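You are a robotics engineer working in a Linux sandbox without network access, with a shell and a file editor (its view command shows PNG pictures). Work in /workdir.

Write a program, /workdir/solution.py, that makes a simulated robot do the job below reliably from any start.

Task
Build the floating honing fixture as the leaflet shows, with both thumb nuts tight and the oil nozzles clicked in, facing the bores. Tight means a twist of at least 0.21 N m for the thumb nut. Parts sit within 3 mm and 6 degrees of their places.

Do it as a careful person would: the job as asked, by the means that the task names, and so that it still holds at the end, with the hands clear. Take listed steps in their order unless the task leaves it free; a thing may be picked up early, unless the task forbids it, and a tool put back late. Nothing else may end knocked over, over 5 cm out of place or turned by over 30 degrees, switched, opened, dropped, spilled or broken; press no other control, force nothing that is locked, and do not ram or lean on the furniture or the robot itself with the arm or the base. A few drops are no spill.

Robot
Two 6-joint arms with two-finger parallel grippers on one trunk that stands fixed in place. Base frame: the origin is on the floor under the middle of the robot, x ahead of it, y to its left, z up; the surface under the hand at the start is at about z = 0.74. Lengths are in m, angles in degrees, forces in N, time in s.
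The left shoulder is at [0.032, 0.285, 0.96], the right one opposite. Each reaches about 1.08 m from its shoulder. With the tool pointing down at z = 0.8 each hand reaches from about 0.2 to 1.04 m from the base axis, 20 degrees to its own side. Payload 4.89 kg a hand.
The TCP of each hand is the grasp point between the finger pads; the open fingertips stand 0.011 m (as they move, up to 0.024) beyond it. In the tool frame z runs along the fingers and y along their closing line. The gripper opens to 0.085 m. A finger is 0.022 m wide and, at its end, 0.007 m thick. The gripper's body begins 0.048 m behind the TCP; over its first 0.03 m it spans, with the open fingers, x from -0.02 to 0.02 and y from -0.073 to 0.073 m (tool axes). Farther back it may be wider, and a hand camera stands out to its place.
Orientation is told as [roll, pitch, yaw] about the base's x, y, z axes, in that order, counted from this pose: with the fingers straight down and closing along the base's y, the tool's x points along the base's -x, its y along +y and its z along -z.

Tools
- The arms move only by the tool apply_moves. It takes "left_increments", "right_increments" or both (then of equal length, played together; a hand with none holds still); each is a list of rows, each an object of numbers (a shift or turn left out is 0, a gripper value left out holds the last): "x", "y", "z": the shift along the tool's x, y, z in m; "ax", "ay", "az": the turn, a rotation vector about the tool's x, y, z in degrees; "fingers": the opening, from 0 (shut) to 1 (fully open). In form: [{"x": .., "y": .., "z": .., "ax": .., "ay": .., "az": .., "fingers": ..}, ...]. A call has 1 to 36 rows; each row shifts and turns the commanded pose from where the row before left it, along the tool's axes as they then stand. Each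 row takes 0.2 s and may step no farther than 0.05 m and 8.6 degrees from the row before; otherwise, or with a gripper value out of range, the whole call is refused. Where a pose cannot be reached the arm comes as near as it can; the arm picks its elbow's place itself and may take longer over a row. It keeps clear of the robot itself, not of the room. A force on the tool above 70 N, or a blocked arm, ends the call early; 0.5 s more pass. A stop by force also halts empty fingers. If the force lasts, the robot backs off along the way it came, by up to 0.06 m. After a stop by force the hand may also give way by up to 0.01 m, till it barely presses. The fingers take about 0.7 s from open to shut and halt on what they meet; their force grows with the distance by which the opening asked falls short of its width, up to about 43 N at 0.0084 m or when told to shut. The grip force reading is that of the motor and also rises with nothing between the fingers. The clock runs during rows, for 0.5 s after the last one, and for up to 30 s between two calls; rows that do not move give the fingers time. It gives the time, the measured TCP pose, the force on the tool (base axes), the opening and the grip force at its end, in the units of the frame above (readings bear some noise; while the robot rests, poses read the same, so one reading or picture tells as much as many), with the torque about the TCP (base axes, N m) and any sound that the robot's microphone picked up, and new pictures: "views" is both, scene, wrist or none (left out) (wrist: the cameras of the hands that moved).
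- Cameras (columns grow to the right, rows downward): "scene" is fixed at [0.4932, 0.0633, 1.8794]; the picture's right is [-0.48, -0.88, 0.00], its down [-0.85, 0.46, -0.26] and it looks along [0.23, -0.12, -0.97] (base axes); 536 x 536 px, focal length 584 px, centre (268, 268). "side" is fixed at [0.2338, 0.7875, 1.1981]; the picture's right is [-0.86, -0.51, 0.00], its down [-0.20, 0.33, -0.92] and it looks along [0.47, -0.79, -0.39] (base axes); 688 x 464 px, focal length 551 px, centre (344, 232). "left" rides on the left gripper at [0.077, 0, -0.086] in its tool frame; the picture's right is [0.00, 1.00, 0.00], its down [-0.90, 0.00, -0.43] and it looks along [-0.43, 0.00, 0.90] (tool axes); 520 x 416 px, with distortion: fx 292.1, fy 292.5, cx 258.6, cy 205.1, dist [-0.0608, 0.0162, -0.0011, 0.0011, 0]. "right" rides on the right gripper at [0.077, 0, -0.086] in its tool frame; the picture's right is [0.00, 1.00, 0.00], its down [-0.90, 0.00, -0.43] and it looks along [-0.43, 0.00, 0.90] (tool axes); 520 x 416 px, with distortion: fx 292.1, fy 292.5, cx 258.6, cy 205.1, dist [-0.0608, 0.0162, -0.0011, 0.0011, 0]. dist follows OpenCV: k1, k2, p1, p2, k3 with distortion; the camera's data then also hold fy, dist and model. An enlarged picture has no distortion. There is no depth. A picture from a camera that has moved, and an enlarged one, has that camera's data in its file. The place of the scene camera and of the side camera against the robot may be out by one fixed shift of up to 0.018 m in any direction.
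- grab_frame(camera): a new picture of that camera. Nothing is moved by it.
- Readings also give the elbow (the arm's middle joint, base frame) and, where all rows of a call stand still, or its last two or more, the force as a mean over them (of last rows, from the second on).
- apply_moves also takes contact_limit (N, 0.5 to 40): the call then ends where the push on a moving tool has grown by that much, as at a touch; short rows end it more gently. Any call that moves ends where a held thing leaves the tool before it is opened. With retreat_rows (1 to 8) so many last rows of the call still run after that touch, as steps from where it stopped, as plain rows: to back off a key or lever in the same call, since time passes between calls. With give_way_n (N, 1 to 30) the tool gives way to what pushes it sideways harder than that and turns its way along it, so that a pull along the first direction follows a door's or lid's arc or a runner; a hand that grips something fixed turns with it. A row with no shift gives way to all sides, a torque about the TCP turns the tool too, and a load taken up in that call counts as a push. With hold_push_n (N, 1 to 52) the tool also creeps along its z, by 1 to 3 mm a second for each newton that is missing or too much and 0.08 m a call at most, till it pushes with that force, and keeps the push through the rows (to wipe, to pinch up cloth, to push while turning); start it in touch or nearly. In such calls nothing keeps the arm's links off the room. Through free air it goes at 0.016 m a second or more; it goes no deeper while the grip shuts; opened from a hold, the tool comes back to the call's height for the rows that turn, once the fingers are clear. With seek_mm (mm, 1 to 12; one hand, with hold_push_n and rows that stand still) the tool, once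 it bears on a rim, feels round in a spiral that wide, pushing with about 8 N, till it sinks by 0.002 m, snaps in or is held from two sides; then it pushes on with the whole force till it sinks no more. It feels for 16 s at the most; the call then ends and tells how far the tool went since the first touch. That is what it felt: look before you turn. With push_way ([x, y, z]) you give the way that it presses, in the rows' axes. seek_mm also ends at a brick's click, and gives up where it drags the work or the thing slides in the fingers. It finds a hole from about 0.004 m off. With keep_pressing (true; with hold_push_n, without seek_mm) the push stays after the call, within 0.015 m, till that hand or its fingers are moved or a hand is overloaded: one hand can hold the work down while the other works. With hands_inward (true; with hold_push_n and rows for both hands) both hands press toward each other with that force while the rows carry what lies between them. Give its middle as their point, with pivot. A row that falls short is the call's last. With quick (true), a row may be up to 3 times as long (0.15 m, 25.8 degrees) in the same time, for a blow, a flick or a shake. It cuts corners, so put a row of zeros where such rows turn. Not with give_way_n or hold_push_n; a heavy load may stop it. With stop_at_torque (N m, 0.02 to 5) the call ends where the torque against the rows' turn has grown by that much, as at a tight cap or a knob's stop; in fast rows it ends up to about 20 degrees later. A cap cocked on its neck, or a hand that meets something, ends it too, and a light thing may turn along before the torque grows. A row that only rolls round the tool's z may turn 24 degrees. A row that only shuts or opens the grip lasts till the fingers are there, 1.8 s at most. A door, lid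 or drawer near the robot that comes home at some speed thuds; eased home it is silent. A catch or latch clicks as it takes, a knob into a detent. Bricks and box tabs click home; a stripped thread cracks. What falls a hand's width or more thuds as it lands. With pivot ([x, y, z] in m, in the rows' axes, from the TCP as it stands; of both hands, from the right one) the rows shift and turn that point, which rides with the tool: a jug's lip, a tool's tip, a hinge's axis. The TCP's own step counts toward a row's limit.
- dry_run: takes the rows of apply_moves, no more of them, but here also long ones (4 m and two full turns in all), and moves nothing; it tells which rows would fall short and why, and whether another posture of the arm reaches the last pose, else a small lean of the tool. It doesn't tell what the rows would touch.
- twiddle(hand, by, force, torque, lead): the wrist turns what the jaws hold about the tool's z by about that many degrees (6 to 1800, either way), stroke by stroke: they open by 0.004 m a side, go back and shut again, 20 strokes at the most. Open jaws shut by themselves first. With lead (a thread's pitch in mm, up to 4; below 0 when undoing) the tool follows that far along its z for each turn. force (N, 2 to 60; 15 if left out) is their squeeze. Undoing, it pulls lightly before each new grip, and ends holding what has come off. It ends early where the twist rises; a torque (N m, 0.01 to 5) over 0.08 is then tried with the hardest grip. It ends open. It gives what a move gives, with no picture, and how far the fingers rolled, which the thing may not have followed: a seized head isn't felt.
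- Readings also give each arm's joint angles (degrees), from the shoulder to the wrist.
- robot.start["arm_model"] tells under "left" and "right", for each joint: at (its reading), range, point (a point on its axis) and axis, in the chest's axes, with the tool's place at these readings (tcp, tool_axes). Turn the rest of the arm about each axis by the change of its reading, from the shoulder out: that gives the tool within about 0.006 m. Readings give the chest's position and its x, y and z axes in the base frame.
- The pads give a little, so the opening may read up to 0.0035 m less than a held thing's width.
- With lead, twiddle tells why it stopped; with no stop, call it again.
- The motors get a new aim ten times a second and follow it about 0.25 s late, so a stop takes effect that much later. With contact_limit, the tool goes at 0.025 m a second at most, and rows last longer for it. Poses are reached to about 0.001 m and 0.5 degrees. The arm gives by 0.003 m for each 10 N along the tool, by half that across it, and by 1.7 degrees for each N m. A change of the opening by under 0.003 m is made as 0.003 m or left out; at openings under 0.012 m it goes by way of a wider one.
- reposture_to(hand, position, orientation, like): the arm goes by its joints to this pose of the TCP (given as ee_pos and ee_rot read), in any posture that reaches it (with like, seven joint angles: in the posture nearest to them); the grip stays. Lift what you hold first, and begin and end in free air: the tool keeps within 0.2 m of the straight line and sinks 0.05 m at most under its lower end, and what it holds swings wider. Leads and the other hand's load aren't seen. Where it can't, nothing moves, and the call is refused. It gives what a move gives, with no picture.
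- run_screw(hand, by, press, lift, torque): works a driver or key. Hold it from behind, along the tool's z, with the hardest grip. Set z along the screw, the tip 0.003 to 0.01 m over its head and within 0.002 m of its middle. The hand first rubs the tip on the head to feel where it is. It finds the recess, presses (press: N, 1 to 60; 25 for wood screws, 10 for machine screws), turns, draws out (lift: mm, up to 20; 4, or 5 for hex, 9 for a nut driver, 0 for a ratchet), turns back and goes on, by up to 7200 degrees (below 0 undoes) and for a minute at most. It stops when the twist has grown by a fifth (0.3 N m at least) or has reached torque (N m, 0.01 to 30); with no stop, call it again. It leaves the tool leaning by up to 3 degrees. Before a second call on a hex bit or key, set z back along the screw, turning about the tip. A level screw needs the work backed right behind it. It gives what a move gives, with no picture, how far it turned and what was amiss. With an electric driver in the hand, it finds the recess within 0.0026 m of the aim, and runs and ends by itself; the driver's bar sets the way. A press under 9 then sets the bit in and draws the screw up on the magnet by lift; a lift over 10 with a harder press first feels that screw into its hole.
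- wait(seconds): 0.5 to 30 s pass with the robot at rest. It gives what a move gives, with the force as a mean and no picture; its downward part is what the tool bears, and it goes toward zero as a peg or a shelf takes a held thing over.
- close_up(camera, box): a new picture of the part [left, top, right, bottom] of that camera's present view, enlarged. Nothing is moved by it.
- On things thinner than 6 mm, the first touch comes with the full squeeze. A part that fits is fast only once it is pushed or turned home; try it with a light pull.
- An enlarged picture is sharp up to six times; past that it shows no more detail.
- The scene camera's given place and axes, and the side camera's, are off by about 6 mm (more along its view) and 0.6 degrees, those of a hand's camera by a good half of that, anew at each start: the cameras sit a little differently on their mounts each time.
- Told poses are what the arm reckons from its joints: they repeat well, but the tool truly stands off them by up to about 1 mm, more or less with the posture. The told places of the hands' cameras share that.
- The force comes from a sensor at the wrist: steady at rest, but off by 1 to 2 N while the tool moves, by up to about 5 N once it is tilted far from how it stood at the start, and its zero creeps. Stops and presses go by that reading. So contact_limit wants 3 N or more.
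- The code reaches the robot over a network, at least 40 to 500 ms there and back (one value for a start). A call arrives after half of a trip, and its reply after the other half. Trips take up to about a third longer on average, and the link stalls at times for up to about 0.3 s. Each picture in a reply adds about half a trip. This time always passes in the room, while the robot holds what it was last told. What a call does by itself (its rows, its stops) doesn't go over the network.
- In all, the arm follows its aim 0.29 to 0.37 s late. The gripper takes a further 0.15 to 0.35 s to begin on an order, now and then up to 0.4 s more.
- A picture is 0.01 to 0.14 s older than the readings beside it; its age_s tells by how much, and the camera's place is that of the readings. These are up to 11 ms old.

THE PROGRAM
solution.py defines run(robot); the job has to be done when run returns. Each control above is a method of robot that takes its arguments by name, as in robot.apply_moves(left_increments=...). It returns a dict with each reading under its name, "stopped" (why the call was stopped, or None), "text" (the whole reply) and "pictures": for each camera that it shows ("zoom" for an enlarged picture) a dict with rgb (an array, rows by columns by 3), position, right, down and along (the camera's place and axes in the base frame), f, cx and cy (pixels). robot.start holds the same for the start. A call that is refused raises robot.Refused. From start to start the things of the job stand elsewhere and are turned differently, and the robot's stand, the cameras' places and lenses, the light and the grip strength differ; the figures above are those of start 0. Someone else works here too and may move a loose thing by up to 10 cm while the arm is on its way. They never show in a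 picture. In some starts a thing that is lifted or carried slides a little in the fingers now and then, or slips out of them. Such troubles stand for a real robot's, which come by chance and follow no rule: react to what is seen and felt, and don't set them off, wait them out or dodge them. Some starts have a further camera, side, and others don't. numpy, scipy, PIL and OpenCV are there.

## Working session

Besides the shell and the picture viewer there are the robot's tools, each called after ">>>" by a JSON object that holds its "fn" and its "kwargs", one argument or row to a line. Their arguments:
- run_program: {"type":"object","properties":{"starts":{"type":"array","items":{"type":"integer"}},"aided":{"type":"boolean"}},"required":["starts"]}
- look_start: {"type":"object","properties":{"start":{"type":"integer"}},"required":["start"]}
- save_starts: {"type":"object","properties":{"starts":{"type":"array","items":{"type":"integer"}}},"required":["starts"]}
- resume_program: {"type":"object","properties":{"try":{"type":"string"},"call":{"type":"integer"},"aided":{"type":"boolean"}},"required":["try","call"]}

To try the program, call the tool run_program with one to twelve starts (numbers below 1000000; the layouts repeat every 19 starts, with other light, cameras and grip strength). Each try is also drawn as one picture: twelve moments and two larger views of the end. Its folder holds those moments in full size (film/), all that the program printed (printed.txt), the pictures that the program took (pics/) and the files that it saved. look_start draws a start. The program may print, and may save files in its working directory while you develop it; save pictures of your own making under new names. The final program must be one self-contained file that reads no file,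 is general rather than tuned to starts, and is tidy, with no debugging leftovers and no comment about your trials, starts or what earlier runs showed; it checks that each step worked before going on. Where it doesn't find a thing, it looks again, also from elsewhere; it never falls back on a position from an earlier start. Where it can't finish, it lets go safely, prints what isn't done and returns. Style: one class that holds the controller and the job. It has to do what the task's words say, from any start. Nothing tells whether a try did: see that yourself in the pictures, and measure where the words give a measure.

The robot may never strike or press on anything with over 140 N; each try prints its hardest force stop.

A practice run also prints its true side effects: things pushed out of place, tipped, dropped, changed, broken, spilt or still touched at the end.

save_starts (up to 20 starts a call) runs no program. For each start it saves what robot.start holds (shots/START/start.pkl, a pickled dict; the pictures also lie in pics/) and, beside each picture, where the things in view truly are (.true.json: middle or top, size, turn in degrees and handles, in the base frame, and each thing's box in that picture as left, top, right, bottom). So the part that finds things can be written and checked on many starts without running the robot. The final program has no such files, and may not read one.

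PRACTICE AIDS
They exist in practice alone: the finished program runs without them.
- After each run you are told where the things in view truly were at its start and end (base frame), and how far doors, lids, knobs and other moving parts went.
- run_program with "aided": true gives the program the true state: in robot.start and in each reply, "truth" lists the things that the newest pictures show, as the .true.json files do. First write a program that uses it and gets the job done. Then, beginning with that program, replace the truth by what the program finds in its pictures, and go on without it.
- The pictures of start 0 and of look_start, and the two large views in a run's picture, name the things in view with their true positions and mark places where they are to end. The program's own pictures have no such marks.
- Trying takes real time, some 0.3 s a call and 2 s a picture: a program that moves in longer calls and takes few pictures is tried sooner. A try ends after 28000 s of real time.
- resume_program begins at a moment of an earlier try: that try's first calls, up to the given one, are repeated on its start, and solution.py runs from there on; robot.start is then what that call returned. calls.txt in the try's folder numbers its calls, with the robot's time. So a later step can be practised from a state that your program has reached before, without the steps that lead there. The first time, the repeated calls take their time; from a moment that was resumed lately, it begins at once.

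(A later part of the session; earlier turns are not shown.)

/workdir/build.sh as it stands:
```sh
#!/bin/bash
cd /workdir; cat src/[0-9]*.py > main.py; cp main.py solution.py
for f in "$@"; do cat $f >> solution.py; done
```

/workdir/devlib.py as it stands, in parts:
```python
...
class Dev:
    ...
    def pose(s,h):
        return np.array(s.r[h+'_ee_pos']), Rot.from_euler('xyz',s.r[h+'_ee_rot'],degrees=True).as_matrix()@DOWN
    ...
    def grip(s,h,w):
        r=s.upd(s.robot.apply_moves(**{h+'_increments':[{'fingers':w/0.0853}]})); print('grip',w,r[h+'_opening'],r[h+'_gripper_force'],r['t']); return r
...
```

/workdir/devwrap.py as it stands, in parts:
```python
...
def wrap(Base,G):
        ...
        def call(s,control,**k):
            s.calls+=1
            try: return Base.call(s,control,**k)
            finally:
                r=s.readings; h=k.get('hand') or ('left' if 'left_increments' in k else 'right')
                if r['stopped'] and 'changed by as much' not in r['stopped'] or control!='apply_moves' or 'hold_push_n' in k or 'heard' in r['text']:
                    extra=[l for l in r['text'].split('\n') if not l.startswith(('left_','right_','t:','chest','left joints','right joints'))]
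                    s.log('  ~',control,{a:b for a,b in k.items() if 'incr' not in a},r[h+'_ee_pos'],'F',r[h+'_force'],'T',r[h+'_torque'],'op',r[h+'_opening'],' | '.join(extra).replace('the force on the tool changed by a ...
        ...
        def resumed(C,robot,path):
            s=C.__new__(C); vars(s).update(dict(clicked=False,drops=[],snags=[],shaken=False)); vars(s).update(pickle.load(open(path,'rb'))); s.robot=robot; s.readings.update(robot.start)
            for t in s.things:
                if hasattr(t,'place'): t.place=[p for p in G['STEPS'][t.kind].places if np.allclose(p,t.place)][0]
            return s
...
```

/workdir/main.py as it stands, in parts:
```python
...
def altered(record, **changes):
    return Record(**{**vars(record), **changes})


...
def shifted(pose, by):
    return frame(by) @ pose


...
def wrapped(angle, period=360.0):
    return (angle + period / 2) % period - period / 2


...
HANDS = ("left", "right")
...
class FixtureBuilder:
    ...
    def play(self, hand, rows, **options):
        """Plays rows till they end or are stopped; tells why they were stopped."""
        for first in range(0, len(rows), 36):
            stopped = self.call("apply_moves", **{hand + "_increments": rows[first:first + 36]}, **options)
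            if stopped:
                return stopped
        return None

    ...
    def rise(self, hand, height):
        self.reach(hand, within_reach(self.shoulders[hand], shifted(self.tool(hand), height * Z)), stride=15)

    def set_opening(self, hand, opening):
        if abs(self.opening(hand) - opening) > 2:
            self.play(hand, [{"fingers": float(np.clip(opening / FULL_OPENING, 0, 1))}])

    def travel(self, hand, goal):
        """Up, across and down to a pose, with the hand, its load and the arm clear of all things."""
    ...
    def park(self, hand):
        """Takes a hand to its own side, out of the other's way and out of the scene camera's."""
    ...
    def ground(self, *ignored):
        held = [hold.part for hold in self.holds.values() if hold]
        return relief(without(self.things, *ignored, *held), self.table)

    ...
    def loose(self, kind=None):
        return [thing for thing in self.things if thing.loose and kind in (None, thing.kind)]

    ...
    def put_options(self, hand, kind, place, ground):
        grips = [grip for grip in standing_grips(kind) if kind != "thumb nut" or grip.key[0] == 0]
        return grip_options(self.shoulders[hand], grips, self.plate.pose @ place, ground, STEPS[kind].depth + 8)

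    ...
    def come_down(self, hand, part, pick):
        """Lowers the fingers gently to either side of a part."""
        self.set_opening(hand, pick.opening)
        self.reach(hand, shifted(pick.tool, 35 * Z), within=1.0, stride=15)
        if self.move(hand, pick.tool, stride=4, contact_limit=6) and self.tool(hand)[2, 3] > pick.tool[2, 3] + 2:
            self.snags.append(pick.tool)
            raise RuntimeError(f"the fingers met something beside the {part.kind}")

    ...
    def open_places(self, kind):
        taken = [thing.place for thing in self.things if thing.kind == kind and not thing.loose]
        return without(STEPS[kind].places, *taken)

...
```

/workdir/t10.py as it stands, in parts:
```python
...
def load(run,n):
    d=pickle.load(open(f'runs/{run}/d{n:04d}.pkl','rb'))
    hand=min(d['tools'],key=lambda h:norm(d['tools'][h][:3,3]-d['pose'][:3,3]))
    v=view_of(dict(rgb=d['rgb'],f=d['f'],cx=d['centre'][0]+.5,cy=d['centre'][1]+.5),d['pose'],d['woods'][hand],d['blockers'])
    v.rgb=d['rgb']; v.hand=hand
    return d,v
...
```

>>> {"fn": "run_program", "kwargs": {
  "starts": [226,227,228,229,230,231,232,233,234,235,236,237]
}}

```text
start 226: the program ran to its end; ended at 1554 s after 494 calls; force stops 0; side effects: none; picture: runs/033_start226/film.png
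truly, at the start (base frame, m): bronze guide sleeve middle [0.945, 0.296, 0.749], turned 86.0 degrees; brass float ring middle [0.864, 0.073, 0.748], turned 80.0 degrees; black nest middle [0.865, 0.369, 0.749], turned 58.0 degrees; raw bushing middle [0.753, -0.015, 0.75], turned -7.0 degrees; spacer sleeve middle [0.845, -0.36, 0.761], turned 84.0 degrees; bronze guide sleeve middle [1.058, 0.339, 0.749], turned 123.0 degrees; brass float ring middle [0.7, 0.079, 0.748], turned -145.0 degrees; black nest middle [0.92, 0.168, 0.749], turned 120.0 degrees; raw bushing middle [0.973, -0.103, 0.75], turned -88.0 degrees; spacer sleeve middle [0.931, -0.517, 0.761], turned 128.0 degrees; blue clamp bridge middle [1.102, 0.216, 0.746], turned -61.0 degrees; thumb nut middle [0.762, -0.266, 0.75], turned 143.0 degrees; oil nozzle middle [0.663, -0.305, 0.745], turned 10.0 degrees; thumb nut middle [0.861, -0.445, 0.75], turned 109.0 degrees; oil nozzle middle [0.695, -0.096, 0.745], turned 130.0 degrees
truly, at the end (base frame, m): bronze guide sleeve middle [0.86, -0.137, 0.757], turned 116.0 degrees; brass float ring middle [0.86, -0.063, 0.768], turned 90.0 degrees; black nest middle [0.86, -0.136, 0.781], turned 0.0 degrees; raw bushing middle [0.861, -0.137, 0.792], turned -7.0 degrees; spacer sleeve middle [0.861, -0.191, 0.781], turned 128.0 degrees; bronze guide sleeve middle [0.86, -0.062, 0.757], turned 93.0 degrees; brass float ring middle [0.86, -0.136, 0.768], turned -90.0 degrees; black nest middle [0.86, -0.063, 0.781], turned -180.0 degrees; raw bushing middle [0.86, -0.063, 0.792], turned -88.0 degrees; spacer sleeve middle [0.861, -0.008, 0.781], turned 144.0 degrees; blue clamp bridge middle [0.86, -0.1, 0.809], turned -90.0 degrees; thumb nut middle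 [0.86, -0.192, 0.825], turned 139.0 degrees; oil nozzle middle [0.899, -0.062, 0.796], turned -90.0 degrees; thumb nut middle [0.86, -0.008, 0.825], turned 82.0 degrees; oil nozzle middle [0.899, -0.137, 0.796], turned -91.0 degrees
The fixture is built.

start 227: the program ran to its end; ended at 1384 s after 472 calls; force stops 0; side effects: none; picture: runs/033_start227/film.png
truly, at the start (base frame, m): bronze guide sleeve middle [0.688, 0.193, 0.749], turned 85.0 degrees; brass float ring middle [0.982, -0.057, 0.748], turned 89.0 degrees; black nest middle [0.898, 0.37, 0.749], turned 100.0 degrees; raw bushing middle [1.007, -0.332, 0.75], turned -76.0 degrees; spacer sleeve middle [0.769, 0.087, 0.761], turned -53.0 degrees; bronze guide sleeve middle [0.744, 0.021, 0.749], turned 95.0 degrees; brass float ring middle [0.903, 0.154, 0.748], turned -146.0 degrees; black nest middle [0.659, 0.341, 0.749], turned -119.0 degrees; raw bushing middle [0.889, -0.351, 0.75], turned 108.0 degrees; spacer sleeve middle [0.895, -0.122, 0.761], turned -157.0 degrees; blue clamp bridge middle [0.912, 0.143, 0.762], turned -32.0 degrees; thumb nut middle [0.743, -0.113, 0.75], turned 70.0 degrees; oil nozzle middle [0.676, -0.218, 0.745], turned 81.0 degrees; thumb nut middle [0.671, -0.371, 0.75], turned -41.0 degrees; oil nozzle middle [0.945, -0.444, 0.745], turned 117.0 degrees
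truly, at the end (base frame, m): bronze guide sleeve middle [0.81, -0.013, 0.757], turned 39.0 degrees; brass float ring middle [0.81, -0.087, 0.768], turned 90.0 degrees; black nest middle [0.81, -0.087, 0.781], turned -180.0 degrees; raw bushing middle [0.81, -0.012, 0.792], turned -76.0 degrees; spacer sleeve middle [0.81, 0.042, 0.781], turned -82.0 degrees; bronze guide sleeve middle [0.81, -0.087, 0.757], turned 155.0 degrees; brass float ring middle [0.81, -0.013, 0.768], turned -90.0 degrees; black nest middle [0.81, -0.013, 0.781], turned 180.0 degrees; raw bushing middle [0.81, -0.086, 0.792], turned 108.0 degrees; spacer sleeve middle [0.81, -0.141, 0.781], turned -127.0 degrees; blue clamp bridge middle [0.81, -0.049, 0.809], turned -90.0 degrees; thumb nut middle [0.81, 0.042, 0.825], turned 66.0 degrees; oil nozzle middle [0.849, -0.086, 0.796], turned -90.0 degrees; thumb nut middle [0.81, -0.142, 0.825], turned -41.0 degrees; oil nozzle middle [0.849, -0.013, 0.796], turned -90.0 degrees
The fixture is built.

start 228: the program ran to its end; ended at 1184 s after 432 calls; force stops 0; side effects: none; picture: runs/033_start228/film.png
truly, at the start (base frame, m): bronze guide sleeve middle [0.854, 0.096, 0.749], turned -132.0 degrees; brass float ring middle [0.663, 0.122, 0.748], turned -61.0 degrees; black nest middle [0.627, 0.392, 0.749], turned -46.0 degrees; raw bushing middle [0.69, -0.112, 0.75], turned 105.0 degrees; spacer sleeve middle [0.624, -0.235, 0.761], turned 49.0 degrees; bronze guide sleeve middle [1.057, 0.229, 0.749], turned 77.0 degrees; brass float ring middle [0.868, 0.217, 0.748], turned -90.0 degrees; black nest middle [0.949, -0.03, 0.749], turned -132.0 degrees; raw bushing middle [0.913, -0.116, 0.75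], turned -87.0 degrees; spacer sleeve middle [0.659, -0.417, 0.761], turned -121.0 degrees; blue clamp bridge middle [0.894, 0.302, 0.756], turned 176.0 degrees; thumb nut middle [0.844, -0.212, 0.75], turned -140.0 degrees; oil nozzle middle [0.704, -0.305, 0.745], turned 70.0 degrees; thumb nut middle [0.878, -0.361, 0.75], turned 1.0 degrees; oil nozzle middle [0.958, -0.202, 0.745], turned 71.0 degrees
truly, at the end (base frame, m): bronze guide sleeve middle [0.81, -0.013, 0.757], turned -131.0 degrees; brass float ring middle [0.81, -0.087, 0.768], turned -90.0 degrees; black nest middle [0.811, -0.013, 0.781], turned 0.0 degrees; raw bushing middle [0.809, -0.087, 0.792], turned 105.0 degrees; spacer sleeve middle [0.811, 0.042, 0.781], turned 49.0 degrees; bronze guide sleeve middle [0.81, -0.087, 0.757], turned 48.0 degrees; brass float ring middle [0.81, -0.013, 0.768], turned -90.0 degrees; black nest middle [0.81, -0.087, 0.781], turned 180.0 degrees; raw bushing middle [0.811, -0.013, 0.792], turned -87.0 degrees; spacer sleeve middle [0.81, -0.142, 0.781], turned -151.0 degrees; blue clamp bridge middle [0.81, -0.05, 0.809], turned 90.0 degrees; thumb nut middle [0.81, 0.042, 0.825], turned -135.0 degrees; oil nozzle middle [0.849, -0.014, 0.796], turned -89.0 degrees; thumb nut middle [0.81, -0.142, 0.825], turned -4.0 degrees; oil nozzle middle [0.849, -0.087, 0.796], turned -91.0 degrees
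The fixture is built.

start 229: the program ran to its end; ended at 1292 s after 453 calls; force stops 1, the hardest at 70 N; side effects: none; picture: runs/033_start229/film.png
truly, at the start (base frame, m): bronze guide sleeve middle [0.701, 0.05, 0.749], turned 12.0 degrees; brass float ring middle [0.647, 0.158, 0.748], turned 60.0 degrees; black nest middle [0.693, 0.359, 0.749], turned -175.0 degrees; raw bushing middle [0.942, -0.102, 0.75], turned -26.0 degrees; spacer sleeve middle [1.006, -0.157, 0.761], turned 155.0 degrees; bronze guide sleeve middle [0.709, -0.033, 0.749], turned -77.0 degrees; brass float ring middle [0.901, 0.145, 0.748], turned -96.0 degrees; black nest middle [0.841, 0.374, 0.749], turned -101.0 degrees; raw bushing middle [0.788, -0.201, 0.75], turned -177.0 degrees; spacer sleeve middle [0.818, -0.491, 0.761], turned 164.0 degrees; blue clamp bridge middle [0.954, 0.345, 0.756], turned -73.0 degrees; thumb nut middle [0.637, -0.301, 0.75], turned 119.0 degrees; oil nozzle middle [0.84, -0.28, 0.745], turned 77.0 degrees; thumb nut middle [0.742, -0.446, 0.75], turned 70.0 degrees; oil nozzle middle [0.921, 0.003, 0.745], turned 116.0 degrees
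truly, at the end (base frame, m): bronze guide sleeve middle [0.81, -0.013, 0.757], turned 41.0 degrees; brass float ring middle [0.81, -0.087, 0.768], turned 90.0 degrees; black nest middle [0.81, -0.087, 0.781], turned 180.0 degrees; raw bushing middle [0.81, -0.013, 0.792], turned 4.0 degrees; spacer sleeve middle [0.81, 0.042, 0.781], turned -174.0 degrees; bronze guide sleeve middle [0.81, -0.087, 0.757], turned -32.0 degrees; brass float ring middle [0.81, -0.013, 0.768], turned -90.0 degrees; black nest middle [0.81, -0.013, 0.781], turned 0.0 degrees; raw bushing middle [0.81, -0.087, 0.792], turned -176.0 degrees; spacer sleeve middle [0.81, -0.141, 0.781], turned 134.0 degrees; blue clamp bridge middle [0.811, -0.05, 0.809], turned -90.0 degrees; thumb nut middle [0.81, 0.042, 0.825], turned 109.0 degrees; oil nozzle middle [0.849, -0.013, 0.796], turned -89.0 degrees; thumb nut middle [0.81, -0.142, 0.825], turned 58.0 degrees; oil nozzle middle [0.85, -0.087, 0.796], turned -89.0 degrees
The fixture is built.

start 230: the program ran to its end; ended at 1286 s after 526 calls; force stops 0; side effects: none; picture: runs/033_start230/film.png
truly, at the start (base frame, m): bronze guide sleeve middle [0.946, 0.173, 0.749], turned 140.0 degrees; brass float ring middle [0.808, 0.476, 0.748], turned 29.0 degrees; black nest middle [0.54, 0.326, 0.749], turned 102.0 degrees; raw bushing middle [0.706, 0.188, 0.75], turned 115.0 degrees; spacer sleeve middle [0.743, 0.034, 0.761], turned 145.0 degrees; bronze guide sleeve middle [0.7, 0.093, 0.749], turned 156.0 degrees; brass float ring middle [1.068, 0.369, 0.748], turned -21.0 degrees; black nest middle [0.859, 0.404, 0.749], turned 105.0 degrees; raw bushing middle [0.884, 0.292, 0.75], turned -168.0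 degrees; spacer sleeve middle [0.918, -0.343, 0.761], turned -114.0 degrees; blue clamp bridge middle [0.77, 0.405, 0.755], turned -106.0 degrees; thumb nut middle [0.719, -0.261, 0.75], turned 19.0 degrees; oil nozzle middle [0.754, -0.132, 0.745], turned 146.0 degrees; thumb nut middle [0.848, -0.134, 0.75], turned -166.0 degrees; oil nozzle middle [0.639, -0.2, 0.745], turned -83.0 degrees
truly, at the end (base frame, m): bronze guide sleeve middle [0.81, 0.063, 0.757], turned 125.0 degrees; brass float ring middle [0.81, 0.137, 0.768], turned -90.0 degrees; black nest middle [0.811, 0.137, 0.781], turned -180.0 degrees; raw bushing middle [0.811, 0.137, 0.792], turned 115.0 degrees; spacer sleeve middle [0.81, 0.192, 0.781], turned 115.0 degrees; bronze guide sleeve middle [0.81, 0.137, 0.757], turned 111.0 degrees; brass float ring middle [0.81, 0.063, 0.768], turned -90.0 degrees; black nest middle [0.81, 0.063, 0.781], turned -180.0 degrees; raw bushing middle [0.81, 0.063, 0.792], turned -168.0 degrees; spacer sleeve middle [0.81, 0.008, 0.781], turned -69.0 degrees; blue clamp bridge middle [0.81, 0.1, 0.809], turned -90.0 degrees; thumb nut middle [0.81, 0.008, 0.825], turned 9.0 degrees; oil nozzle middle [0.849, 0.063, 0.797], turned -91.0 degrees; thumb nut middle [0.81, 0.192, 0.825], turned -171.0 degrees; oil nozzle middle [0.849, 0.137, 0.796], turned -90.0 degrees
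Mishap: the nozzle has slipped out of the right hand.
The fixture is built.

start 231: the program ran to its end; ended at 1331 s after 459 calls; force stops 0; side effects: none; picture: runs/033_start231/film.png
truly, at the start (base frame, m): bronze guide sleeve middle [0.663, 0.139, 0.749], turned -151.0 degrees; brass float ring middle [0.866, 0.466, 0.748], turned -125.0 degrees; black nest middle [0.567, 0.173, 0.749], turned -160.0 degrees; raw bushing middle [1.02, -0.225, 0.75], turned -78.0 degrees; spacer sleeve middle [0.762, -0.294, 0.761], turned -109.0 degrees; bronze guide sleeve middle [0.724, 0.457, 0.749], turned 134.0 degrees; brass float ring middle [0.741, 0.267, 0.748], turned 36.0 degrees; black nest middle [1.102, 0.371, 0.749], turned 149.0 degrees; raw bushing middle [0.824, -0.055, 0.75], turned 146.0 degrees; spacer sleeve middle [0.715, -0.039, 0.761], turned -159.0 degrees; blue clamp bridge middle [0.954, 0.041, 0.746], turned 88.0 degrees; thumb nut middle [0.74, 0.054, 0.75], turned -113.0 degrees; oil nozzle middle [0.829, -0.187, 0.745], turned 101.0 degrees; thumb nut middle [0.632, -0.014, 0.75], turned -104.0 degrees; oil nozzle middle [0.652, -0.2, 0.745], turned -111.0 degrees
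truly, at the end (base frame, m): bronze guide sleeve middle [0.81, 0.063, 0.757], turned 164.0 degrees; brass float ring middle [0.81, 0.137, 0.768], turned -90.0 degrees; black nest middle [0.811, 0.137, 0.781], turned -179.0 degrees; raw bushing middle [0.81, 0.063, 0.792], turned -77.0 degrees; spacer sleeve middle [0.81, 0.008, 0.781], turned -108.0 degrees; bronze guide sleeve middle [0.81, 0.137, 0.757], turned 179.0 degrees; brass float ring middle [0.81, 0.063, 0.768], turned -90.0 degrees; black nest middle [0.81, 0.063, 0.781], turned 0.0 degrees; raw bushing middle [0.81, 0.137, 0.792], turned 147.0 degrees; spacer sleeve middle [0.811, 0.192, 0.781], turned -173.0 degrees; blue clamp bridge middle [0.811, 0.1, 0.809], turned 90.0 degrees; thumb nut middle [0.81, 0.008, 0.825], turned -113.0 degrees; oil nozzle middle [0.849, 0.137, 0.796], turned -91.0 degrees; thumb nut middle [0.81, 0.192, 0.825], turned -111.0 degrees; oil nozzle middle [0.849, 0.063, 0.796], turned -90.0 degrees
Mishap: the bridge has slipped out of the left hand.
The fixture is built.

start 232: the program ran to its end; ended at 1304 s after 480 calls; force stops 1, the hardest at 70 N; side effects: none; picture: runs/033_start232/film.png
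truly, at the start (base frame, m): bronze guide sleeve middle [0.563, 0.272, 0.749], turned -30.0 degrees; brass float ring middle [0.734, 0.21, 0.748], turned 147.0 degrees; black nest middle [0.92, 0.215, 0.749], turned -79.0 degrees; raw bushing middle [0.64, 0.097, 0.75], turned 168.0 degrees; spacer sleeve middle [0.782, -0.209, 0.761], turned -29.0 degrees; bronze guide sleeve middle [0.905, 0.129, 0.749], turned 8.0 degrees; brass float ring middle [1.049, 0.34, 0.748], turned -100.0 degrees; black nest middle [0.76, 0.382, 0.749], turned 3.0 degrees; raw bushing middle [0.967, 0.06, 0.75], turned 159.0 degrees; spacer sleeve middle [0.668, -0.292, 0.761], turned 8.0 degrees; blue clamp bridge middle [0.867, 0.35, 0.746], turned 87.0 degrees; thumb nut middle [0.72, 0.045, 0.75], turned -167.0 degrees; oil nozzle middle [0.848, 0.146, 0.765], turned 118.0 degrees; thumb nut middle [0.77, -0.294, 0.75], turned 95.0 degrees; oil nozzle middle [0.975, -0.244, 0.749], turned -20.0 degrees
truly, at the end (base frame, m): bronze guide sleeve middle [0.81, 0.137, 0.757], turned -90.0 degrees; brass float ring middle [0.81, 0.063, 0.768], turned 90.0 degrees; black nest middle [0.81, 0.063, 0.781], turned 0.0 degrees; raw bushing middle [0.81, 0.137, 0.792], turned 168.0 degrees; spacer sleeve middle [0.81, 0.191, 0.781], turned -53.0 degrees; bronze guide sleeve middle [0.81, 0.063, 0.757], turned -37.0 degrees; brass float ring middle [0.81, 0.137, 0.768], turned -90.0 degrees; black nest middle [0.81, 0.137, 0.781], turned 0.0 degrees; raw bushing middle [0.81, 0.063, 0.792], turned 159.0 degrees; spacer sleeve middle [0.81, 0.008, 0.781], turned 54.0 degrees; blue clamp bridge middle [0.81, 0.099, 0.809], turned 90.0 degrees; thumb nut middle [0.81, 0.192, 0.825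], turned -171.0 degrees; oil nozzle middle [0.849, 0.137, 0.796], turned -90.0 degrees; thumb nut middle [0.81, 0.008, 0.825], turned 99.0 degrees; oil nozzle middle [0.849, 0.063, 0.796], turned -91.0 degrees
Mishap: the spacer has slipped out of the right hand.
The fixture is built.

start 233: the program ran to its end; ended at 1275 s after 484 calls; force stops 1, the hardest at 70 N; side effects: none; picture: runs/033_start233/film.png
truly, at the start (base frame, m): bronze guide sleeve middle [0.858, 0.244, 0.749], turned -154.0 degrees; brass float ring middle [0.801, 0.539, 0.748], turned -33.0 degrees; black nest middle [0.945, 0.161, 0.749], turned 91.0 degrees; raw bushing middle [0.947, -0.314, 0.75], turned -25.0 degrees; spacer sleeve middle [0.611, -0.024, 0.761], turned -70.0 degrees; bronze guide sleeve middle [0.917, 0.028, 0.749], turned -16.0 degrees; brass float ring middle [1.116, 0.383, 0.748], turned -117.0 degrees; black nest middle [0.616, 0.324, 0.749], turned 44.0 degrees; raw bushing middle [0.716, 0.163, 0.75], turned 65.0 degrees; spacer sleeve middle [0.814, -0.237, 0.761], turned -127.0 degrees; blue clamp bridge middle [0.933, 0.391, 0.757], turned 30.0 degrees; thumb nut middle [0.878, -0.07, 0.75], turned -94.0 degrees; oil nozzle middle [0.641, 0.132, 0.745], turned 24.0 degrees; thumb nut middle [0.834, -0.319, 0.75], turned -68.0 degrees; oil nozzle middle [0.824, -0.381, 0.745], turned 112.0 degrees
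truly, at the end (base frame, m): bronze guide sleeve middle [0.81, 0.137, 0.757], turned -154.0 degrees; brass float ring middle [0.81, 0.137, 0.768], turned -90.0 degrees; black nest middle [0.81, 0.063, 0.781], turned 0.0 degrees; raw bushing middle [0.81, 0.063, 0.792], turned -25.0 degrees; spacer sleeve middle [0.811, 0.192, 0.781], turned -85.0 degrees; bronze guide sleeve middle [0.81, 0.063, 0.757], turned -31.0 degrees; brass float ring middle [0.81, 0.063, 0.768], turned 90.0 degrees; black nest middle [0.81, 0.137, 0.781], turned 0.0 degrees; raw bushing middle [0.81, 0.136, 0.792], turned 65.0 degrees; spacer sleeve middle [0.81, 0.008, 0.781], turned -126.0 degrees; blue clamp bridge middle [0.81, 0.101, 0.809], turned 90.0 degrees; thumb nut middle [0.81, 0.192, 0.825], turned -104.0 degrees; oil nozzle middle [0.848, 0.063, 0.796], turned -90.0 degrees; thumb nut middle [0.81, 0.008, 0.825], turned -69.0 degrees; oil nozzle middle [0.849, 0.137, 0.796], turned -91.0 degrees
Mishap: the thumb nut is not where it was seen.
The fixture is built.

start 234: the program ran to its end; ended at 1220 s after 469 calls; force stops 0; side effects: none; picture: runs/033_start234/film.png
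truly, at the start (base frame, m): bronze guide sleeve middle [0.765, -0.047, 0.749], turned 53.0 degrees; brass float ring middle [0.691, 0.129, 0.748], turned 177.0 degrees; black nest middle [0.861, 0.37, 0.749], turned 169.0 degrees; raw bushing middle [0.649, -0.259, 0.75], turned -36.0 degrees; spacer sleeve middle [0.971, 0.097, 0.761], turned 105.0 degrees; bronze guide sleeve middle [0.967, -0.063, 0.749], turned -167.0 degrees; brass float ring middle [0.827, 0.251, 0.748], turned -112.0 degrees; black nest middle [0.883, 0.479, 0.749], turned 16.0 degrees; raw bushing middle [0.745, -0.26, 0.75], turned 115.0 degrees; spacer sleeve middle [0.959, -0.426, 0.761], turned 59.0 degrees; blue clamp bridge middle [0.778, 0.212, 0.762], turned -148.0 degrees; thumb nut middle [0.852, -0.253, 0.75], turned -126.0 degrees; oil nozzle middle [0.928, -0.139, 0.745], turned 79.0 degrees; thumb nut middle [0.672, -0.126, 0.75], turned 117.0 degrees; oil nozzle middle [0.862, -0.355, 0.745], turned 0.0 degrees
truly, at the end (base frame, m): bronze guide sleeve middle [0.86, 0.087, 0.757], turned 23.0 degrees; brass float ring middle [0.86, 0.086, 0.768], turned -90.0 degrees; black nest middle [0.86, 0.086, 0.781], turned -180.0 degrees; raw bushing middle [0.86, 0.087, 0.792], turned -36.0 degrees; spacer sleeve middle [0.859, 0.142, 0.781], turned 76.0 degrees; bronze guide sleeve middle [0.86, 0.013, 0.757], turned 144.0 degrees; brass float ring middle [0.86, 0.013, 0.768], turned -90.0 degrees; black nest middle [0.86, 0.013, 0.781], turned 0.0 degrees; raw bushing middle [0.86, 0.013, 0.792], turned 40.0 degrees; spacer sleeve middle [0.86, -0.042, 0.781], turned 29.0 degrees; blue clamp bridge middle [0.86, 0.049, 0.809], turned -90.0 degrees; thumb nut middle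 [0.86, -0.042, 0.825], turned -129.0 degrees; oil nozzle middle [0.898, 0.013, 0.796], turned -89.0 degrees; thumb nut middle [0.86, 0.142, 0.825], turned 117.0 degrees; oil nozzle middle [0.898, 0.087, 0.796], turned -90.0 degrees
Mishap: the left hand has missed the float ring.
The fixture is built.

start 235: the program ran to its end; ended at 1140 s after 445 calls; force stops 0; side effects: none; picture: runs/033_start235/film.png
truly, at the start (base frame, m): bronze guide sleeve middle [0.847, 0.282, 0.749], turned -95.0 degrees; brass float ring middle [0.624, 0.174, 0.748], turned 67.0 degrees; black nest middle [0.628, 0.312, 0.749], turned -109.0 degrees; raw bushing middle [0.909, 0.121, 0.75], turned -55.0 degrees; spacer sleeve middle [0.95, 0.012, 0.761], turned -176.0 degrees; bronze guide sleeve middle [0.783, 0.551, 0.749], turned -178.0 degrees; brass float ring middle [0.738, 0.377, 0.748], turned 59.0 degrees; black nest middle [0.901, 0.513, 0.749], turned 78.0 degrees; raw bushing middle [0.719, 0.029, 0.75], turned 100.0 degrees; spacer sleeve middle [1.023, 0.094, 0.761], turned -136.0 degrees; blue clamp bridge middle [0.923, 0.401, 0.757], turned 13.0 degrees; thumb nut middle [0.8, -0.137, 0.75], turned -136.0 degrees; oil nozzle middle [0.752, -0.327, 0.745], turned -141.0 degrees; thumb nut middle [0.892, -0.156, 0.75], turned 37.0 degrees; oil nozzle middle [1.013, -0.305, 0.745], turned -125.0 degrees
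truly, at the end (base frame, m): bronze guide sleeve middle [0.81, 0.137, 0.757], turned -156.0 degrees; brass float ring middle [0.81, 0.137, 0.768], turned 90.0 degrees; black nest middle [0.81, 0.137, 0.781], turned -180.0 degrees; raw bushing middle [0.81, 0.063, 0.792], turned -54.0 degrees; spacer sleeve middle [0.81, 0.192, 0.781], turned 166.0 degrees; bronze guide sleeve middle [0.81, 0.063, 0.757], turned -133.0 degrees; brass float ring middle [0.81, 0.063, 0.768], turned 90.0 degrees; black nest middle [0.811, 0.063, 0.781], turned 180.0 degrees; raw bushing middle [0.809, 0.137, 0.792], turned 100.0 degrees; spacer sleeve middle [0.811, 0.008, 0.781], turned 165.0 degrees; blue clamp bridge middle [0.81, 0.101, 0.809], turned 90.0 degrees; thumb nut middle [0.81, 0.008, 0.825], turned -138.0 degrees; oil nozzle middle [0.849, 0.137, 0.796], turned -91.0 degrees; thumb nut middle [0.81, 0.192, 0.825], turned 29.0 degrees; oil nozzle middle [0.85, 0.063, 0.796], turned -90.0 degrees
The fixture is built.

start 236: the program ran to its end; ended at 1290 s after 427 calls; force stops 0; side effects: none; picture: runs/033_start236/film.png
truly, at the start (base frame, m): bronze guide sleeve middle [0.738, -0.131, 0.749], turned 171.0 degrees; brass float ring middle [0.73, 0.158, 0.748], turned 97.0 degrees; black nest middle [0.686, 0.02, 0.749], turned -107.0 degrees; raw bushing middle [0.918, 0.05, 0.75], turned -170.0 degrees; spacer sleeve middle [0.858, -0.156, 0.761], turned 25.0 degrees; bronze guide sleeve middle [0.927, 0.126, 0.749], turned 126.0 degrees; brass float ring middle [0.784, 0.458, 0.748], turned -29.0 degrees; black nest middle [0.94, 0.421, 0.749], turned -120.0 degrees; raw bushing middle [1.035, -0.302, 0.75], turned 144.0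 degrees; spacer sleeve middle [0.728, -0.457, 0.761], turned -141.0 degrees; blue clamp bridge middle [0.756, 0.275, 0.746], turned 28.0 degrees; thumb nut middle [0.759, -0.348, 0.75], turned -157.0 degrees; oil nozzle middle [0.625, -0.158, 0.745], turned 36.0 degrees; thumb nut middle [0.757, -0.266, 0.75], turned 91.0 degrees; oil nozzle middle [0.852, -0.321, 0.745], turned 106.0 degrees
truly, at the end (base frame, m): bronze guide sleeve middle [0.81, -0.037, 0.757], turned -144.0 degrees; brass float ring middle [0.81, 0.037, 0.768], turned 90.0 degrees; black nest middle [0.81, 0.037, 0.781], turned -180.0 degrees; raw bushing middle [0.81, 0.037, 0.792], turned -171.0 degrees; spacer sleeve middle [0.81, 0.092, 0.781], turned 25.0 degrees; bronze guide sleeve middle [0.81, 0.037, 0.757], turned 112.0 degrees; brass float ring middle [0.81, -0.036, 0.768], turned -90.0 degrees; black nest middle [0.81, -0.036, 0.781], turned -180.0 degrees; raw bushing middle [0.81, -0.036, 0.792], turned 143.0 degrees; spacer sleeve middle [0.81, -0.091, 0.781], turned -170.0 degrees; blue clamp bridge middle [0.81, -0.001, 0.809], turned 90.0 degrees; thumb nut middle [0.81, 0.092, 0.825], turned -169.0 degrees; oil nozzle middle [0.848, -0.037, 0.796], turned -90.0 degrees; thumb nut middle [0.81, -0.092, 0.825], turned 90.0 degrees; oil nozzle middle [0.849, 0.037, 0.796], turned -90.0 degrees
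The fixture is built.

start 237: the program ran to its end; ended at 1383 s after 524 calls; force stops 0; side effects: none; picture: runs/033_start237/film.png
truly, at the start (base frame, m): bronze guide sleeve middle [0.569, 0.149, 0.749], turned 25.0 degrees; brass float ring middle [0.69, 0.472, 0.748], turned 103.0 degrees; black nest middle [0.713, 0.383, 0.749], turned 104.0 degrees; raw bushing middle [0.678, 0.026, 0.75], turned -49.0 degrees; spacer sleeve middle [0.709, -0.445, 0.761], turned 60.0 degrees; bronze guide sleeve middle [0.942, -0.096, 0.749], turned 161.0 degrees; brass float ring middle [0.951, 0.083, 0.748], turned -49.0 degrees; black nest middle [0.864, 0.286, 0.749], turned 131.0 degrees; raw bushing middle [0.657, -0.179, 0.75], turned 159.0 degrees; spacer sleeve middle [0.613, -0.288, 0.761], turned 42.0 degrees; blue clamp bridge middle [0.812, 0.274, 0.746], turned 114.0 degrees; thumb nut middle [0.905, -0.348, 0.75], turned 86.0 degrees; oil nozzle middle [0.879, -0.22, 0.745], turned 148.0 degrees; thumb nut middle [0.797, -0.197, 0.75], turned -99.0 degrees; oil nozzle middle [1.024, -0.259, 0.745], turned 48.0 degrees
truly, at the end (base frame, m): bronze guide sleeve middle [0.81, 0.037, 0.757], turned -20.0 degrees; brass float ring middle [0.81, 0.037, 0.768], turned 90.0 degrees; black nest middle [0.809, 0.038, 0.781], turned -180.0 degrees; raw bushing middle [0.809, 0.038, 0.792], turned -49.0 degrees; spacer sleeve middle [0.81, -0.091, 0.781], turned 30.0 degrees; bronze guide sleeve middle [0.81, -0.036, 0.757], turned -169.0 degrees; brass float ring middle [0.81, -0.037, 0.768], turned -90.0 degrees; black nest middle [0.81, -0.037, 0.781], turned 180.0 degrees; raw bushing middle [0.81, -0.036, 0.792], turned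 158.0 degrees; spacer sleeve middle [0.81, 0.092, 0.781], turned 42.0 degrees; blue clamp bridge middle [0.809, 0.0, 0.809], turned 90.0 degrees; thumb nut middle [0.81, 0.092, 0.825], turned 76.0 degrees; oil nozzle middle [0.849, 0.037, 0.796], turned -90.0 degrees; thumb nut middle [0.81, -0.092, 0.825], turned -126.0 degrees; oil nozzle middle [0.849, -0.036, 0.796], turned -90.0 degrees
Mishap: the right hand has missed the bushing.
The fixture is built.
```

```bash
cd /workdir; ls runs/033_start226/film | tail -4; python3 - <<'EOF'
import cv2,glob,numpy as np
ims=[]
for s in range(226,238):
    f=sorted(glob.glob(f'runs/033_start{s}/film/*'))
    f=[x for x in f if 'scene' in x] or f
    im=cv2.imread(f'runs/033_start{s}/film.png'); h,w=im.shape[:2]
    t=im[400:600,1020:1220]; t=cv2.resize(t,(320,320),interpolation=cv2.INTER_CUBIC)
    cv2.putText(t,str(s),(4,312),0,.6,(0,0,255),2); ims.append(t)
cv2.imwrite('v/ends.png',np.vstack([np.hstack(ims[i:i+4]) for i in (0,4,8)]))
EOF
tail -2 runs/032_start224/calls.txt; ls runs/032_start224/ck*.pkl | sed 's#^#/workdir/#' > resume.txt
cat > tail_tight.py <<'EOF'

import sys,time,pickle,os,traceback; sys.path.insert(0,'/workdir')
from devwrap import wrap
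def run(robot):
    Dev=wrap(FixtureBuilder,globals())
    path=min(open('/workdir/resume.txt').read().split(),key=lambda p:abs(pickle.load(open(p,'rb'))['readings']['t']-robot.start['t']))
    job=Dev.resumed(robot,path)
    for p in job.loose(): p.pose=job.plate.pose@job.open_places('nozzle')[0]; p.loose=False
    for nut in [t for t in job.things if t.kind=='thumb nut']:
        hand=HANDS[int(nut.place[1,3]<0)]
        put=min(job.put_options(hand,'thumb nut',nut.place,job.ground(nut)).values(),key=lambda o:o.cost)
        tool=job.plate_poses[hand]@nut.place@put.grip.pose
        job.travel(hand,shifted(tool,60*Z)); job.come_down(hand,nut,altered(put,tool=tool))
        job.call('twiddle',hand=hand,by=90,torque=0.23,lead=1.25)
        print(hand,job.readings['fingers rolled'],job.readings['stopped'])
        job.rise(hand,60); job.park(hand)
EOF
./build.sh tail_tight.py
```

```text
08_834s.png
09_1064s.png
10_1370s.png
11_1554s.png
575 1472.2 s apply_moves
576 1478.1 s apply_moves
```

View /workdir/v/ends.png

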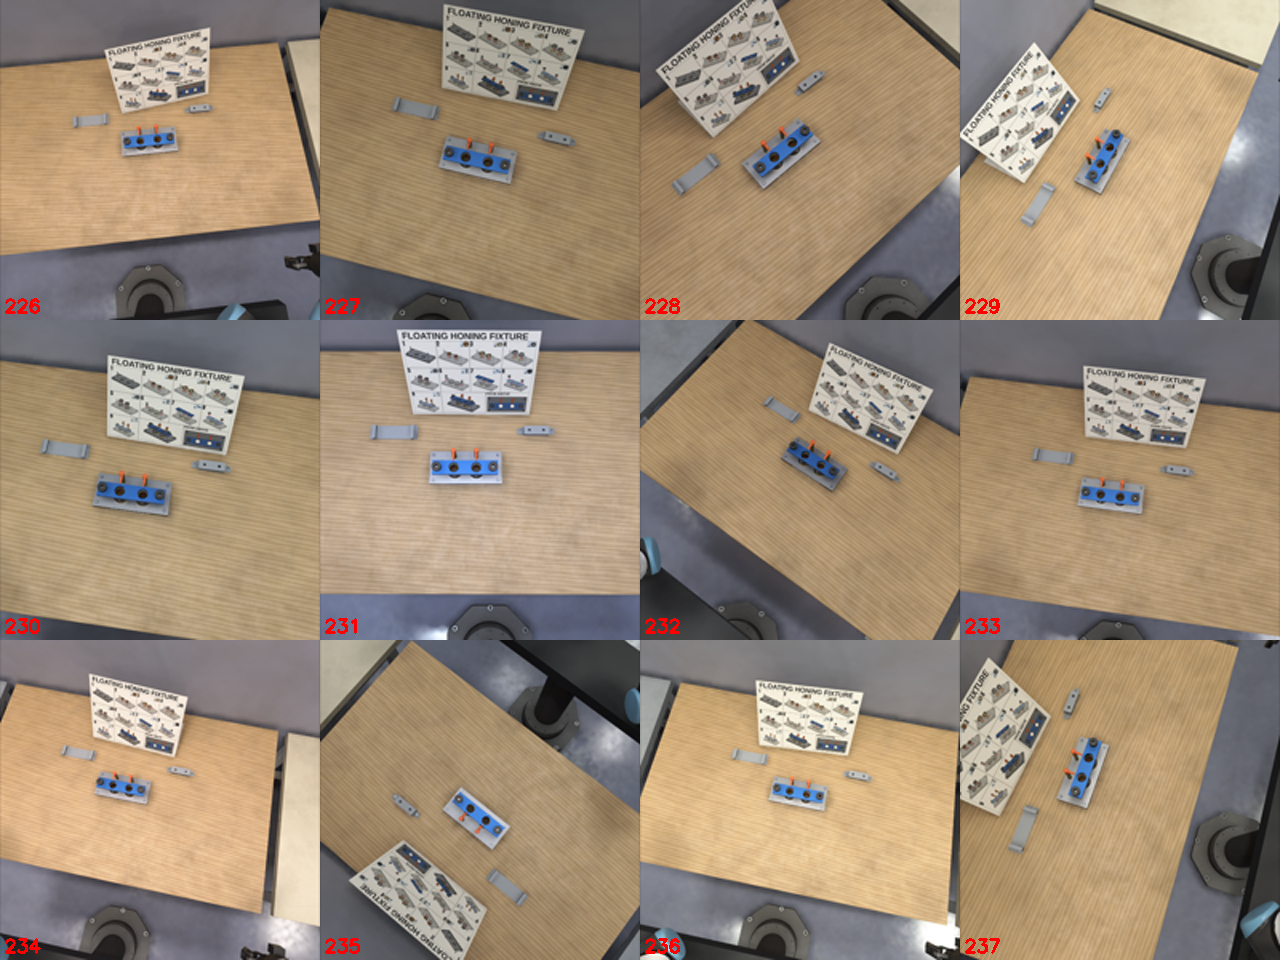

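>>> {"fn": "resume_program", "kwargs": {
  "try": "032_start224",
  "call": 576
}}

```text
start 224: the program ran to its end; ended at 1547 s after 18 calls; force stops 2, the hardest at 70 N; side effects: none; picture: runs/034_start224/film.png
truly, at the start (base frame, m): bronze guide sleeve middle [0.747, 0.165, 0.749], turned 6.0 degrees; brass float ring middle [0.916, -0.009, 0.748], turned 147.0 degrees; black nest middle [0.665, 0.038, 0.749], turned 106.0 degrees; raw bushing middle [0.857, -0.167, 0.75], turned 100.0 degrees; spacer sleeve middle [0.712, -0.304, 0.761], turned 167.0 degrees; bronze guide sleeve middle [0.753, 0.478, 0.749], turned -60.0 degrees; brass float ring middle [0.808, 0.288, 0.748], turned -18.0 degrees; black nest middle [0.697, 0.35, 0.749], turned -173.0 degrees; raw bushing middle [0.758, -0.218, 0.75], turned 80.0 degrees; spacer sleeve middle [0.779, -0.287, 0.761], turned 47.0 degrees; blue clamp bridge middle [0.783, 0.407, 0.752], turned -102.0 degrees; thumb nut middle [0.684, -0.044, 0.75], turned -79.0 degrees; oil nozzle middle [0.738, 0.011, 0.754], turned 164.0 degrees; thumb nut middle [0.707, -0.114, 0.75], turned 179.0 degrees; oil nozzle middle [0.848, -0.432, 0.745], turned 84.0 degrees
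truly, at the end (base frame, m): bronze guide sleeve middle [0.81, 0.037, 0.757], turned -53.0 degrees; brass float ring middle [0.81, -0.036, 0.768], turned 90.0 degrees; black nest middle [0.81, 0.037, 0.781], turned -180.0 degrees; raw bushing middle [0.81, 0.037, 0.792], turned 99.0 degrees; spacer sleeve middle [0.81, 0.092, 0.781], turned 78.0 degrees; bronze guide sleeve middle [0.81, -0.037, 0.757], turned -49.0 degrees; brass float ring middle [0.81, 0.037, 0.768], turned -90.0 degrees; black nest middle [0.81, -0.037, 0.781], turned 180.0 degrees; raw bushing middle [0.811, -0.037, 0.792], turned 82.0 degrees; spacer sleeve middle [0.81, -0.091, 0.781], turned 48.0 degrees; blue clamp bridge middle [0.81, 0.001, 0.809], turned -90.0 degrees; thumb nut middle [0.81, 0.092, 0.825], turned 131.0 degrees; oil nozzle middle [0.849, -0.037, 0.796], turned -90.0 degrees; thumb nut middle [0.81, -0.092, 0.825], turned 171.0 degrees; oil nozzle middle [0.85, 0.037, 0.796], turned -90.0 degrees
left 0.0 the twist at the wrist rose to the torque asked for
right 6.0 the twist at the wrist rose to the torque asked for
```

```bash
cd /workdir; cat > tail_tight.py <<'EOF'

import sys,time,pickle,os,traceback; sys.path.insert(0,'/workdir')
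from devwrap import wrap
def run(robot):
    Dev=wrap(FixtureBuilder,globals())
    path=min(open('/workdir/resume.txt').read().split(),key=lambda p:abs(pickle.load(open(p,'rb'))['readings']['t']-robot.start['t']))
    job=Dev.resumed(robot,path)
    for p in job.loose(): p.pose=job.plate.pose@job.open_places('nozzle')[0]; p.loose=False
    for nut in [t for t in job.things if t.kind=='thumb nut']:
        hand=HANDS[int(nut.place[1,3]<0)]
        put=min(job.put_options(hand,'thumb nut',nut.place,job.ground(nut)).values(),key=lambda o:o.cost)
        tool=job.plate_poses[hand]@nut.place@put.grip.pose
        job.travel(hand,shifted(tool,60*Z)); job.come_down(hand,nut,altered(put,tool=tool))
        job.call('wait',seconds=1); zero=job.readings[hand+'_torque'][2]
        job.set_opening(hand,0); y0=job.readings[hand+'_ee_rot'][2]; out=[]
        for i in range(16):
            job.play(hand,[{'az':1.0 if i else 0.0},{},{}])
            tr=[t['yaw'] for t in robot.grab_frame(camera=hand)['truth'] if 'nut' in t['name'] and abs(t['centre'][1]*1000-tool[1,3])<10]
            out.append('%.1f:%.2f:%s'%(wrapped(job.readings[hand+'_ee_rot'][2]-y0),job.readings[hand+'_torque'][2]-zero,tr and int(tr[0])))
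        print(hand,' '.join(out))
        job.set_opening(hand,46); job.rise(hand,60); job.park(hand)
EOF
./build.sh tail_tight.py
```

```text
(no output)
```

>>> {"fn": "resume_program", "kwargs": {
  "try": "032_start224",
  "call": 576,
  "aided": true
}}

```text
start 224: the program ran to its end; ended at 1589 s after 85 calls; force stops 0; side effects: none; picture: runs/035_start224/film.png
truly, at the start (base frame, m): bronze guide sleeve middle [0.747, 0.165, 0.749], turned 6.0 degrees; brass float ring middle [0.916, -0.009, 0.748], turned 147.0 degrees; black nest middle [0.665, 0.038, 0.749], turned 106.0 degrees; raw bushing middle [0.857, -0.167, 0.75], turned 100.0 degrees; spacer sleeve middle [0.712, -0.304, 0.761], turned 167.0 degrees; bronze guide sleeve middle [0.753, 0.478, 0.749], turned -60.0 degrees; brass float ring middle [0.808, 0.288, 0.748], turned -18.0 degrees; black nest middle [0.697, 0.35, 0.749], turned -173.0 degrees; raw bushing middle [0.758, -0.218, 0.75], turned 80.0 degrees; spacer sleeve middle [0.779, -0.287, 0.761], turned 47.0 degrees; blue clamp bridge middle [0.783, 0.407, 0.752], turned -102.0 degrees; thumb nut middle [0.684, -0.044, 0.75], turned -79.0 degrees; oil nozzle middle [0.738, 0.011, 0.754], turned 164.0 degrees; thumb nut middle [0.707, -0.114, 0.75], turned 179.0 degrees; oil nozzle middle [0.848, -0.432, 0.745], turned 84.0 degrees
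truly, at the end (base frame, m): bronze guide sleeve middle [0.81, 0.037, 0.757], turned -53.0 degrees; brass float ring middle [0.81, -0.036, 0.768], turned 90.0 degrees; black nest middle [0.81, 0.037, 0.781], turned -180.0 degrees; raw bushing middle [0.81, 0.037, 0.792], turned 99.0 degrees; spacer sleeve middle [0.81, 0.092, 0.781], turned 78.0 degrees; bronze guide sleeve middle [0.81, -0.037, 0.757], turned -49.0 degrees; brass float ring middle [0.81, 0.037, 0.768], turned -90.0 degrees; black nest middle [0.81, -0.037, 0.781], turned 180.0 degrees; raw bushing middle [0.811, -0.037, 0.792], turned 82.0 degrees; blue clamp bridge middle [0.81, 0.001, 0.809], turned -90.0 degrees; thumb nut middle [0.81, 0.092, 0.825], turned 126.0 degrees; oil nozzle middle [0.849, -0.037, 0.796], turned -90.0 degrees; thumb nut middle [0.81, -0.092, 0.825], turned 170.0 degrees; oil nozzle middle [0.85, 0.037, 0.796], turned -90.0 degrees
left -0.1:-0.02:128 -0.4:0.17:128 -1.3:0.21:128 -2.3:0.21:128 -3.2:0.41:128 -4.3:0.37:128 -5.2:0.30:128 -6.2:0.55:128 -7.4:0.11:127 -8.2:0.63:127 -9.1:0.41:127 -10.1:0.56:127 -11.0:0.57:126 -12.1:0.36:126 -13.1:0.37:126 -14.2:0.48:126
right 0.1:-0.13:172 -0.4:0.48:171 -1.5:0.41:171 -2.7:0.27:171 -3.5:0.39:171 -4.6:0.30:171 -5.4:0.27:171 -6.7:0.35:171 -7.5:0.24:171 -8.8:0.33:171 -9.6:0.18:171 -10.6:0.36:170 -11.3:0.31:170 -12.5:0.38:170 -13.4:0.42:170 -14.3:0.38:170
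```

```bash
cd /workdir; cat > tail_tight.py <<'EOF'

import sys,time,pickle,os,traceback; sys.path.insert(0,'/workdir')
from devwrap import wrap
def run(robot):
    Dev=wrap(FixtureBuilder,globals())
    path=min(open('/workdir/resume.txt').read().split(),key=lambda p:abs(pickle.load(open(p,'rb'))['readings']['t']-robot.start['t']))
    job=Dev.resumed(robot,path)
    for p in job.loose(): p.pose=job.plate.pose@job.open_places('nozzle')[0]; p.loose=False
    for nut in [t for t in job.things if t.kind=='thumb nut']:
        hand=HANDS[int(nut.place[1,3]<0)]
        put=min(job.put_options(hand,'thumb nut',nut.place,job.ground(nut)).values(),key=lambda o:o.cost)
        tool=job.plate_poses[hand]@nut.place@put.grip.pose
        job.travel(hand,shifted(tool,60*Z)); job.come_down(hand,nut,altered(put,tool=tool))
        def yaw():
            tr=[t['yaw'] for t in robot.grab_frame(camera=hand)['truth'] if 'nut' in t['name'] and abs(t['centre'][1]*1000-tool[1,3])<10]
            return tr and int(tr[0])
        out=[yaw()]
        for tq in (0.3,0.3,0.3,0.3):
            job.call('twiddle',hand=hand,by=900,torque=tq,lead=1.25); out.append((job.readings['fingers rolled'],yaw()))
        print(hand,'twiddles',out)
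        job.call('wait',seconds=1); zero=job.readings[hand+'_torque'][2]
        job.set_opening(hand,0); y0=job.readings[hand+'_ee_rot'][2]
        for step,n in ((-3,14),(3,24)):
            out=[]
            for i in range(n):
                job.play(hand,[{'az':step},{},{}])
                out.append('%.0f:%.2f:%s'%(wrapped(job.readings[hand+'_ee_rot'][2]-y0),job.readings[hand+'_torque'][2]-zero,yaw()))
            print(hand,step,' '.join(out))
        job.set_opening(hand,46); job.rise(hand,60); job.park(hand)
EOF
./build.sh tail_tight.py
```

```text
(no output)
```

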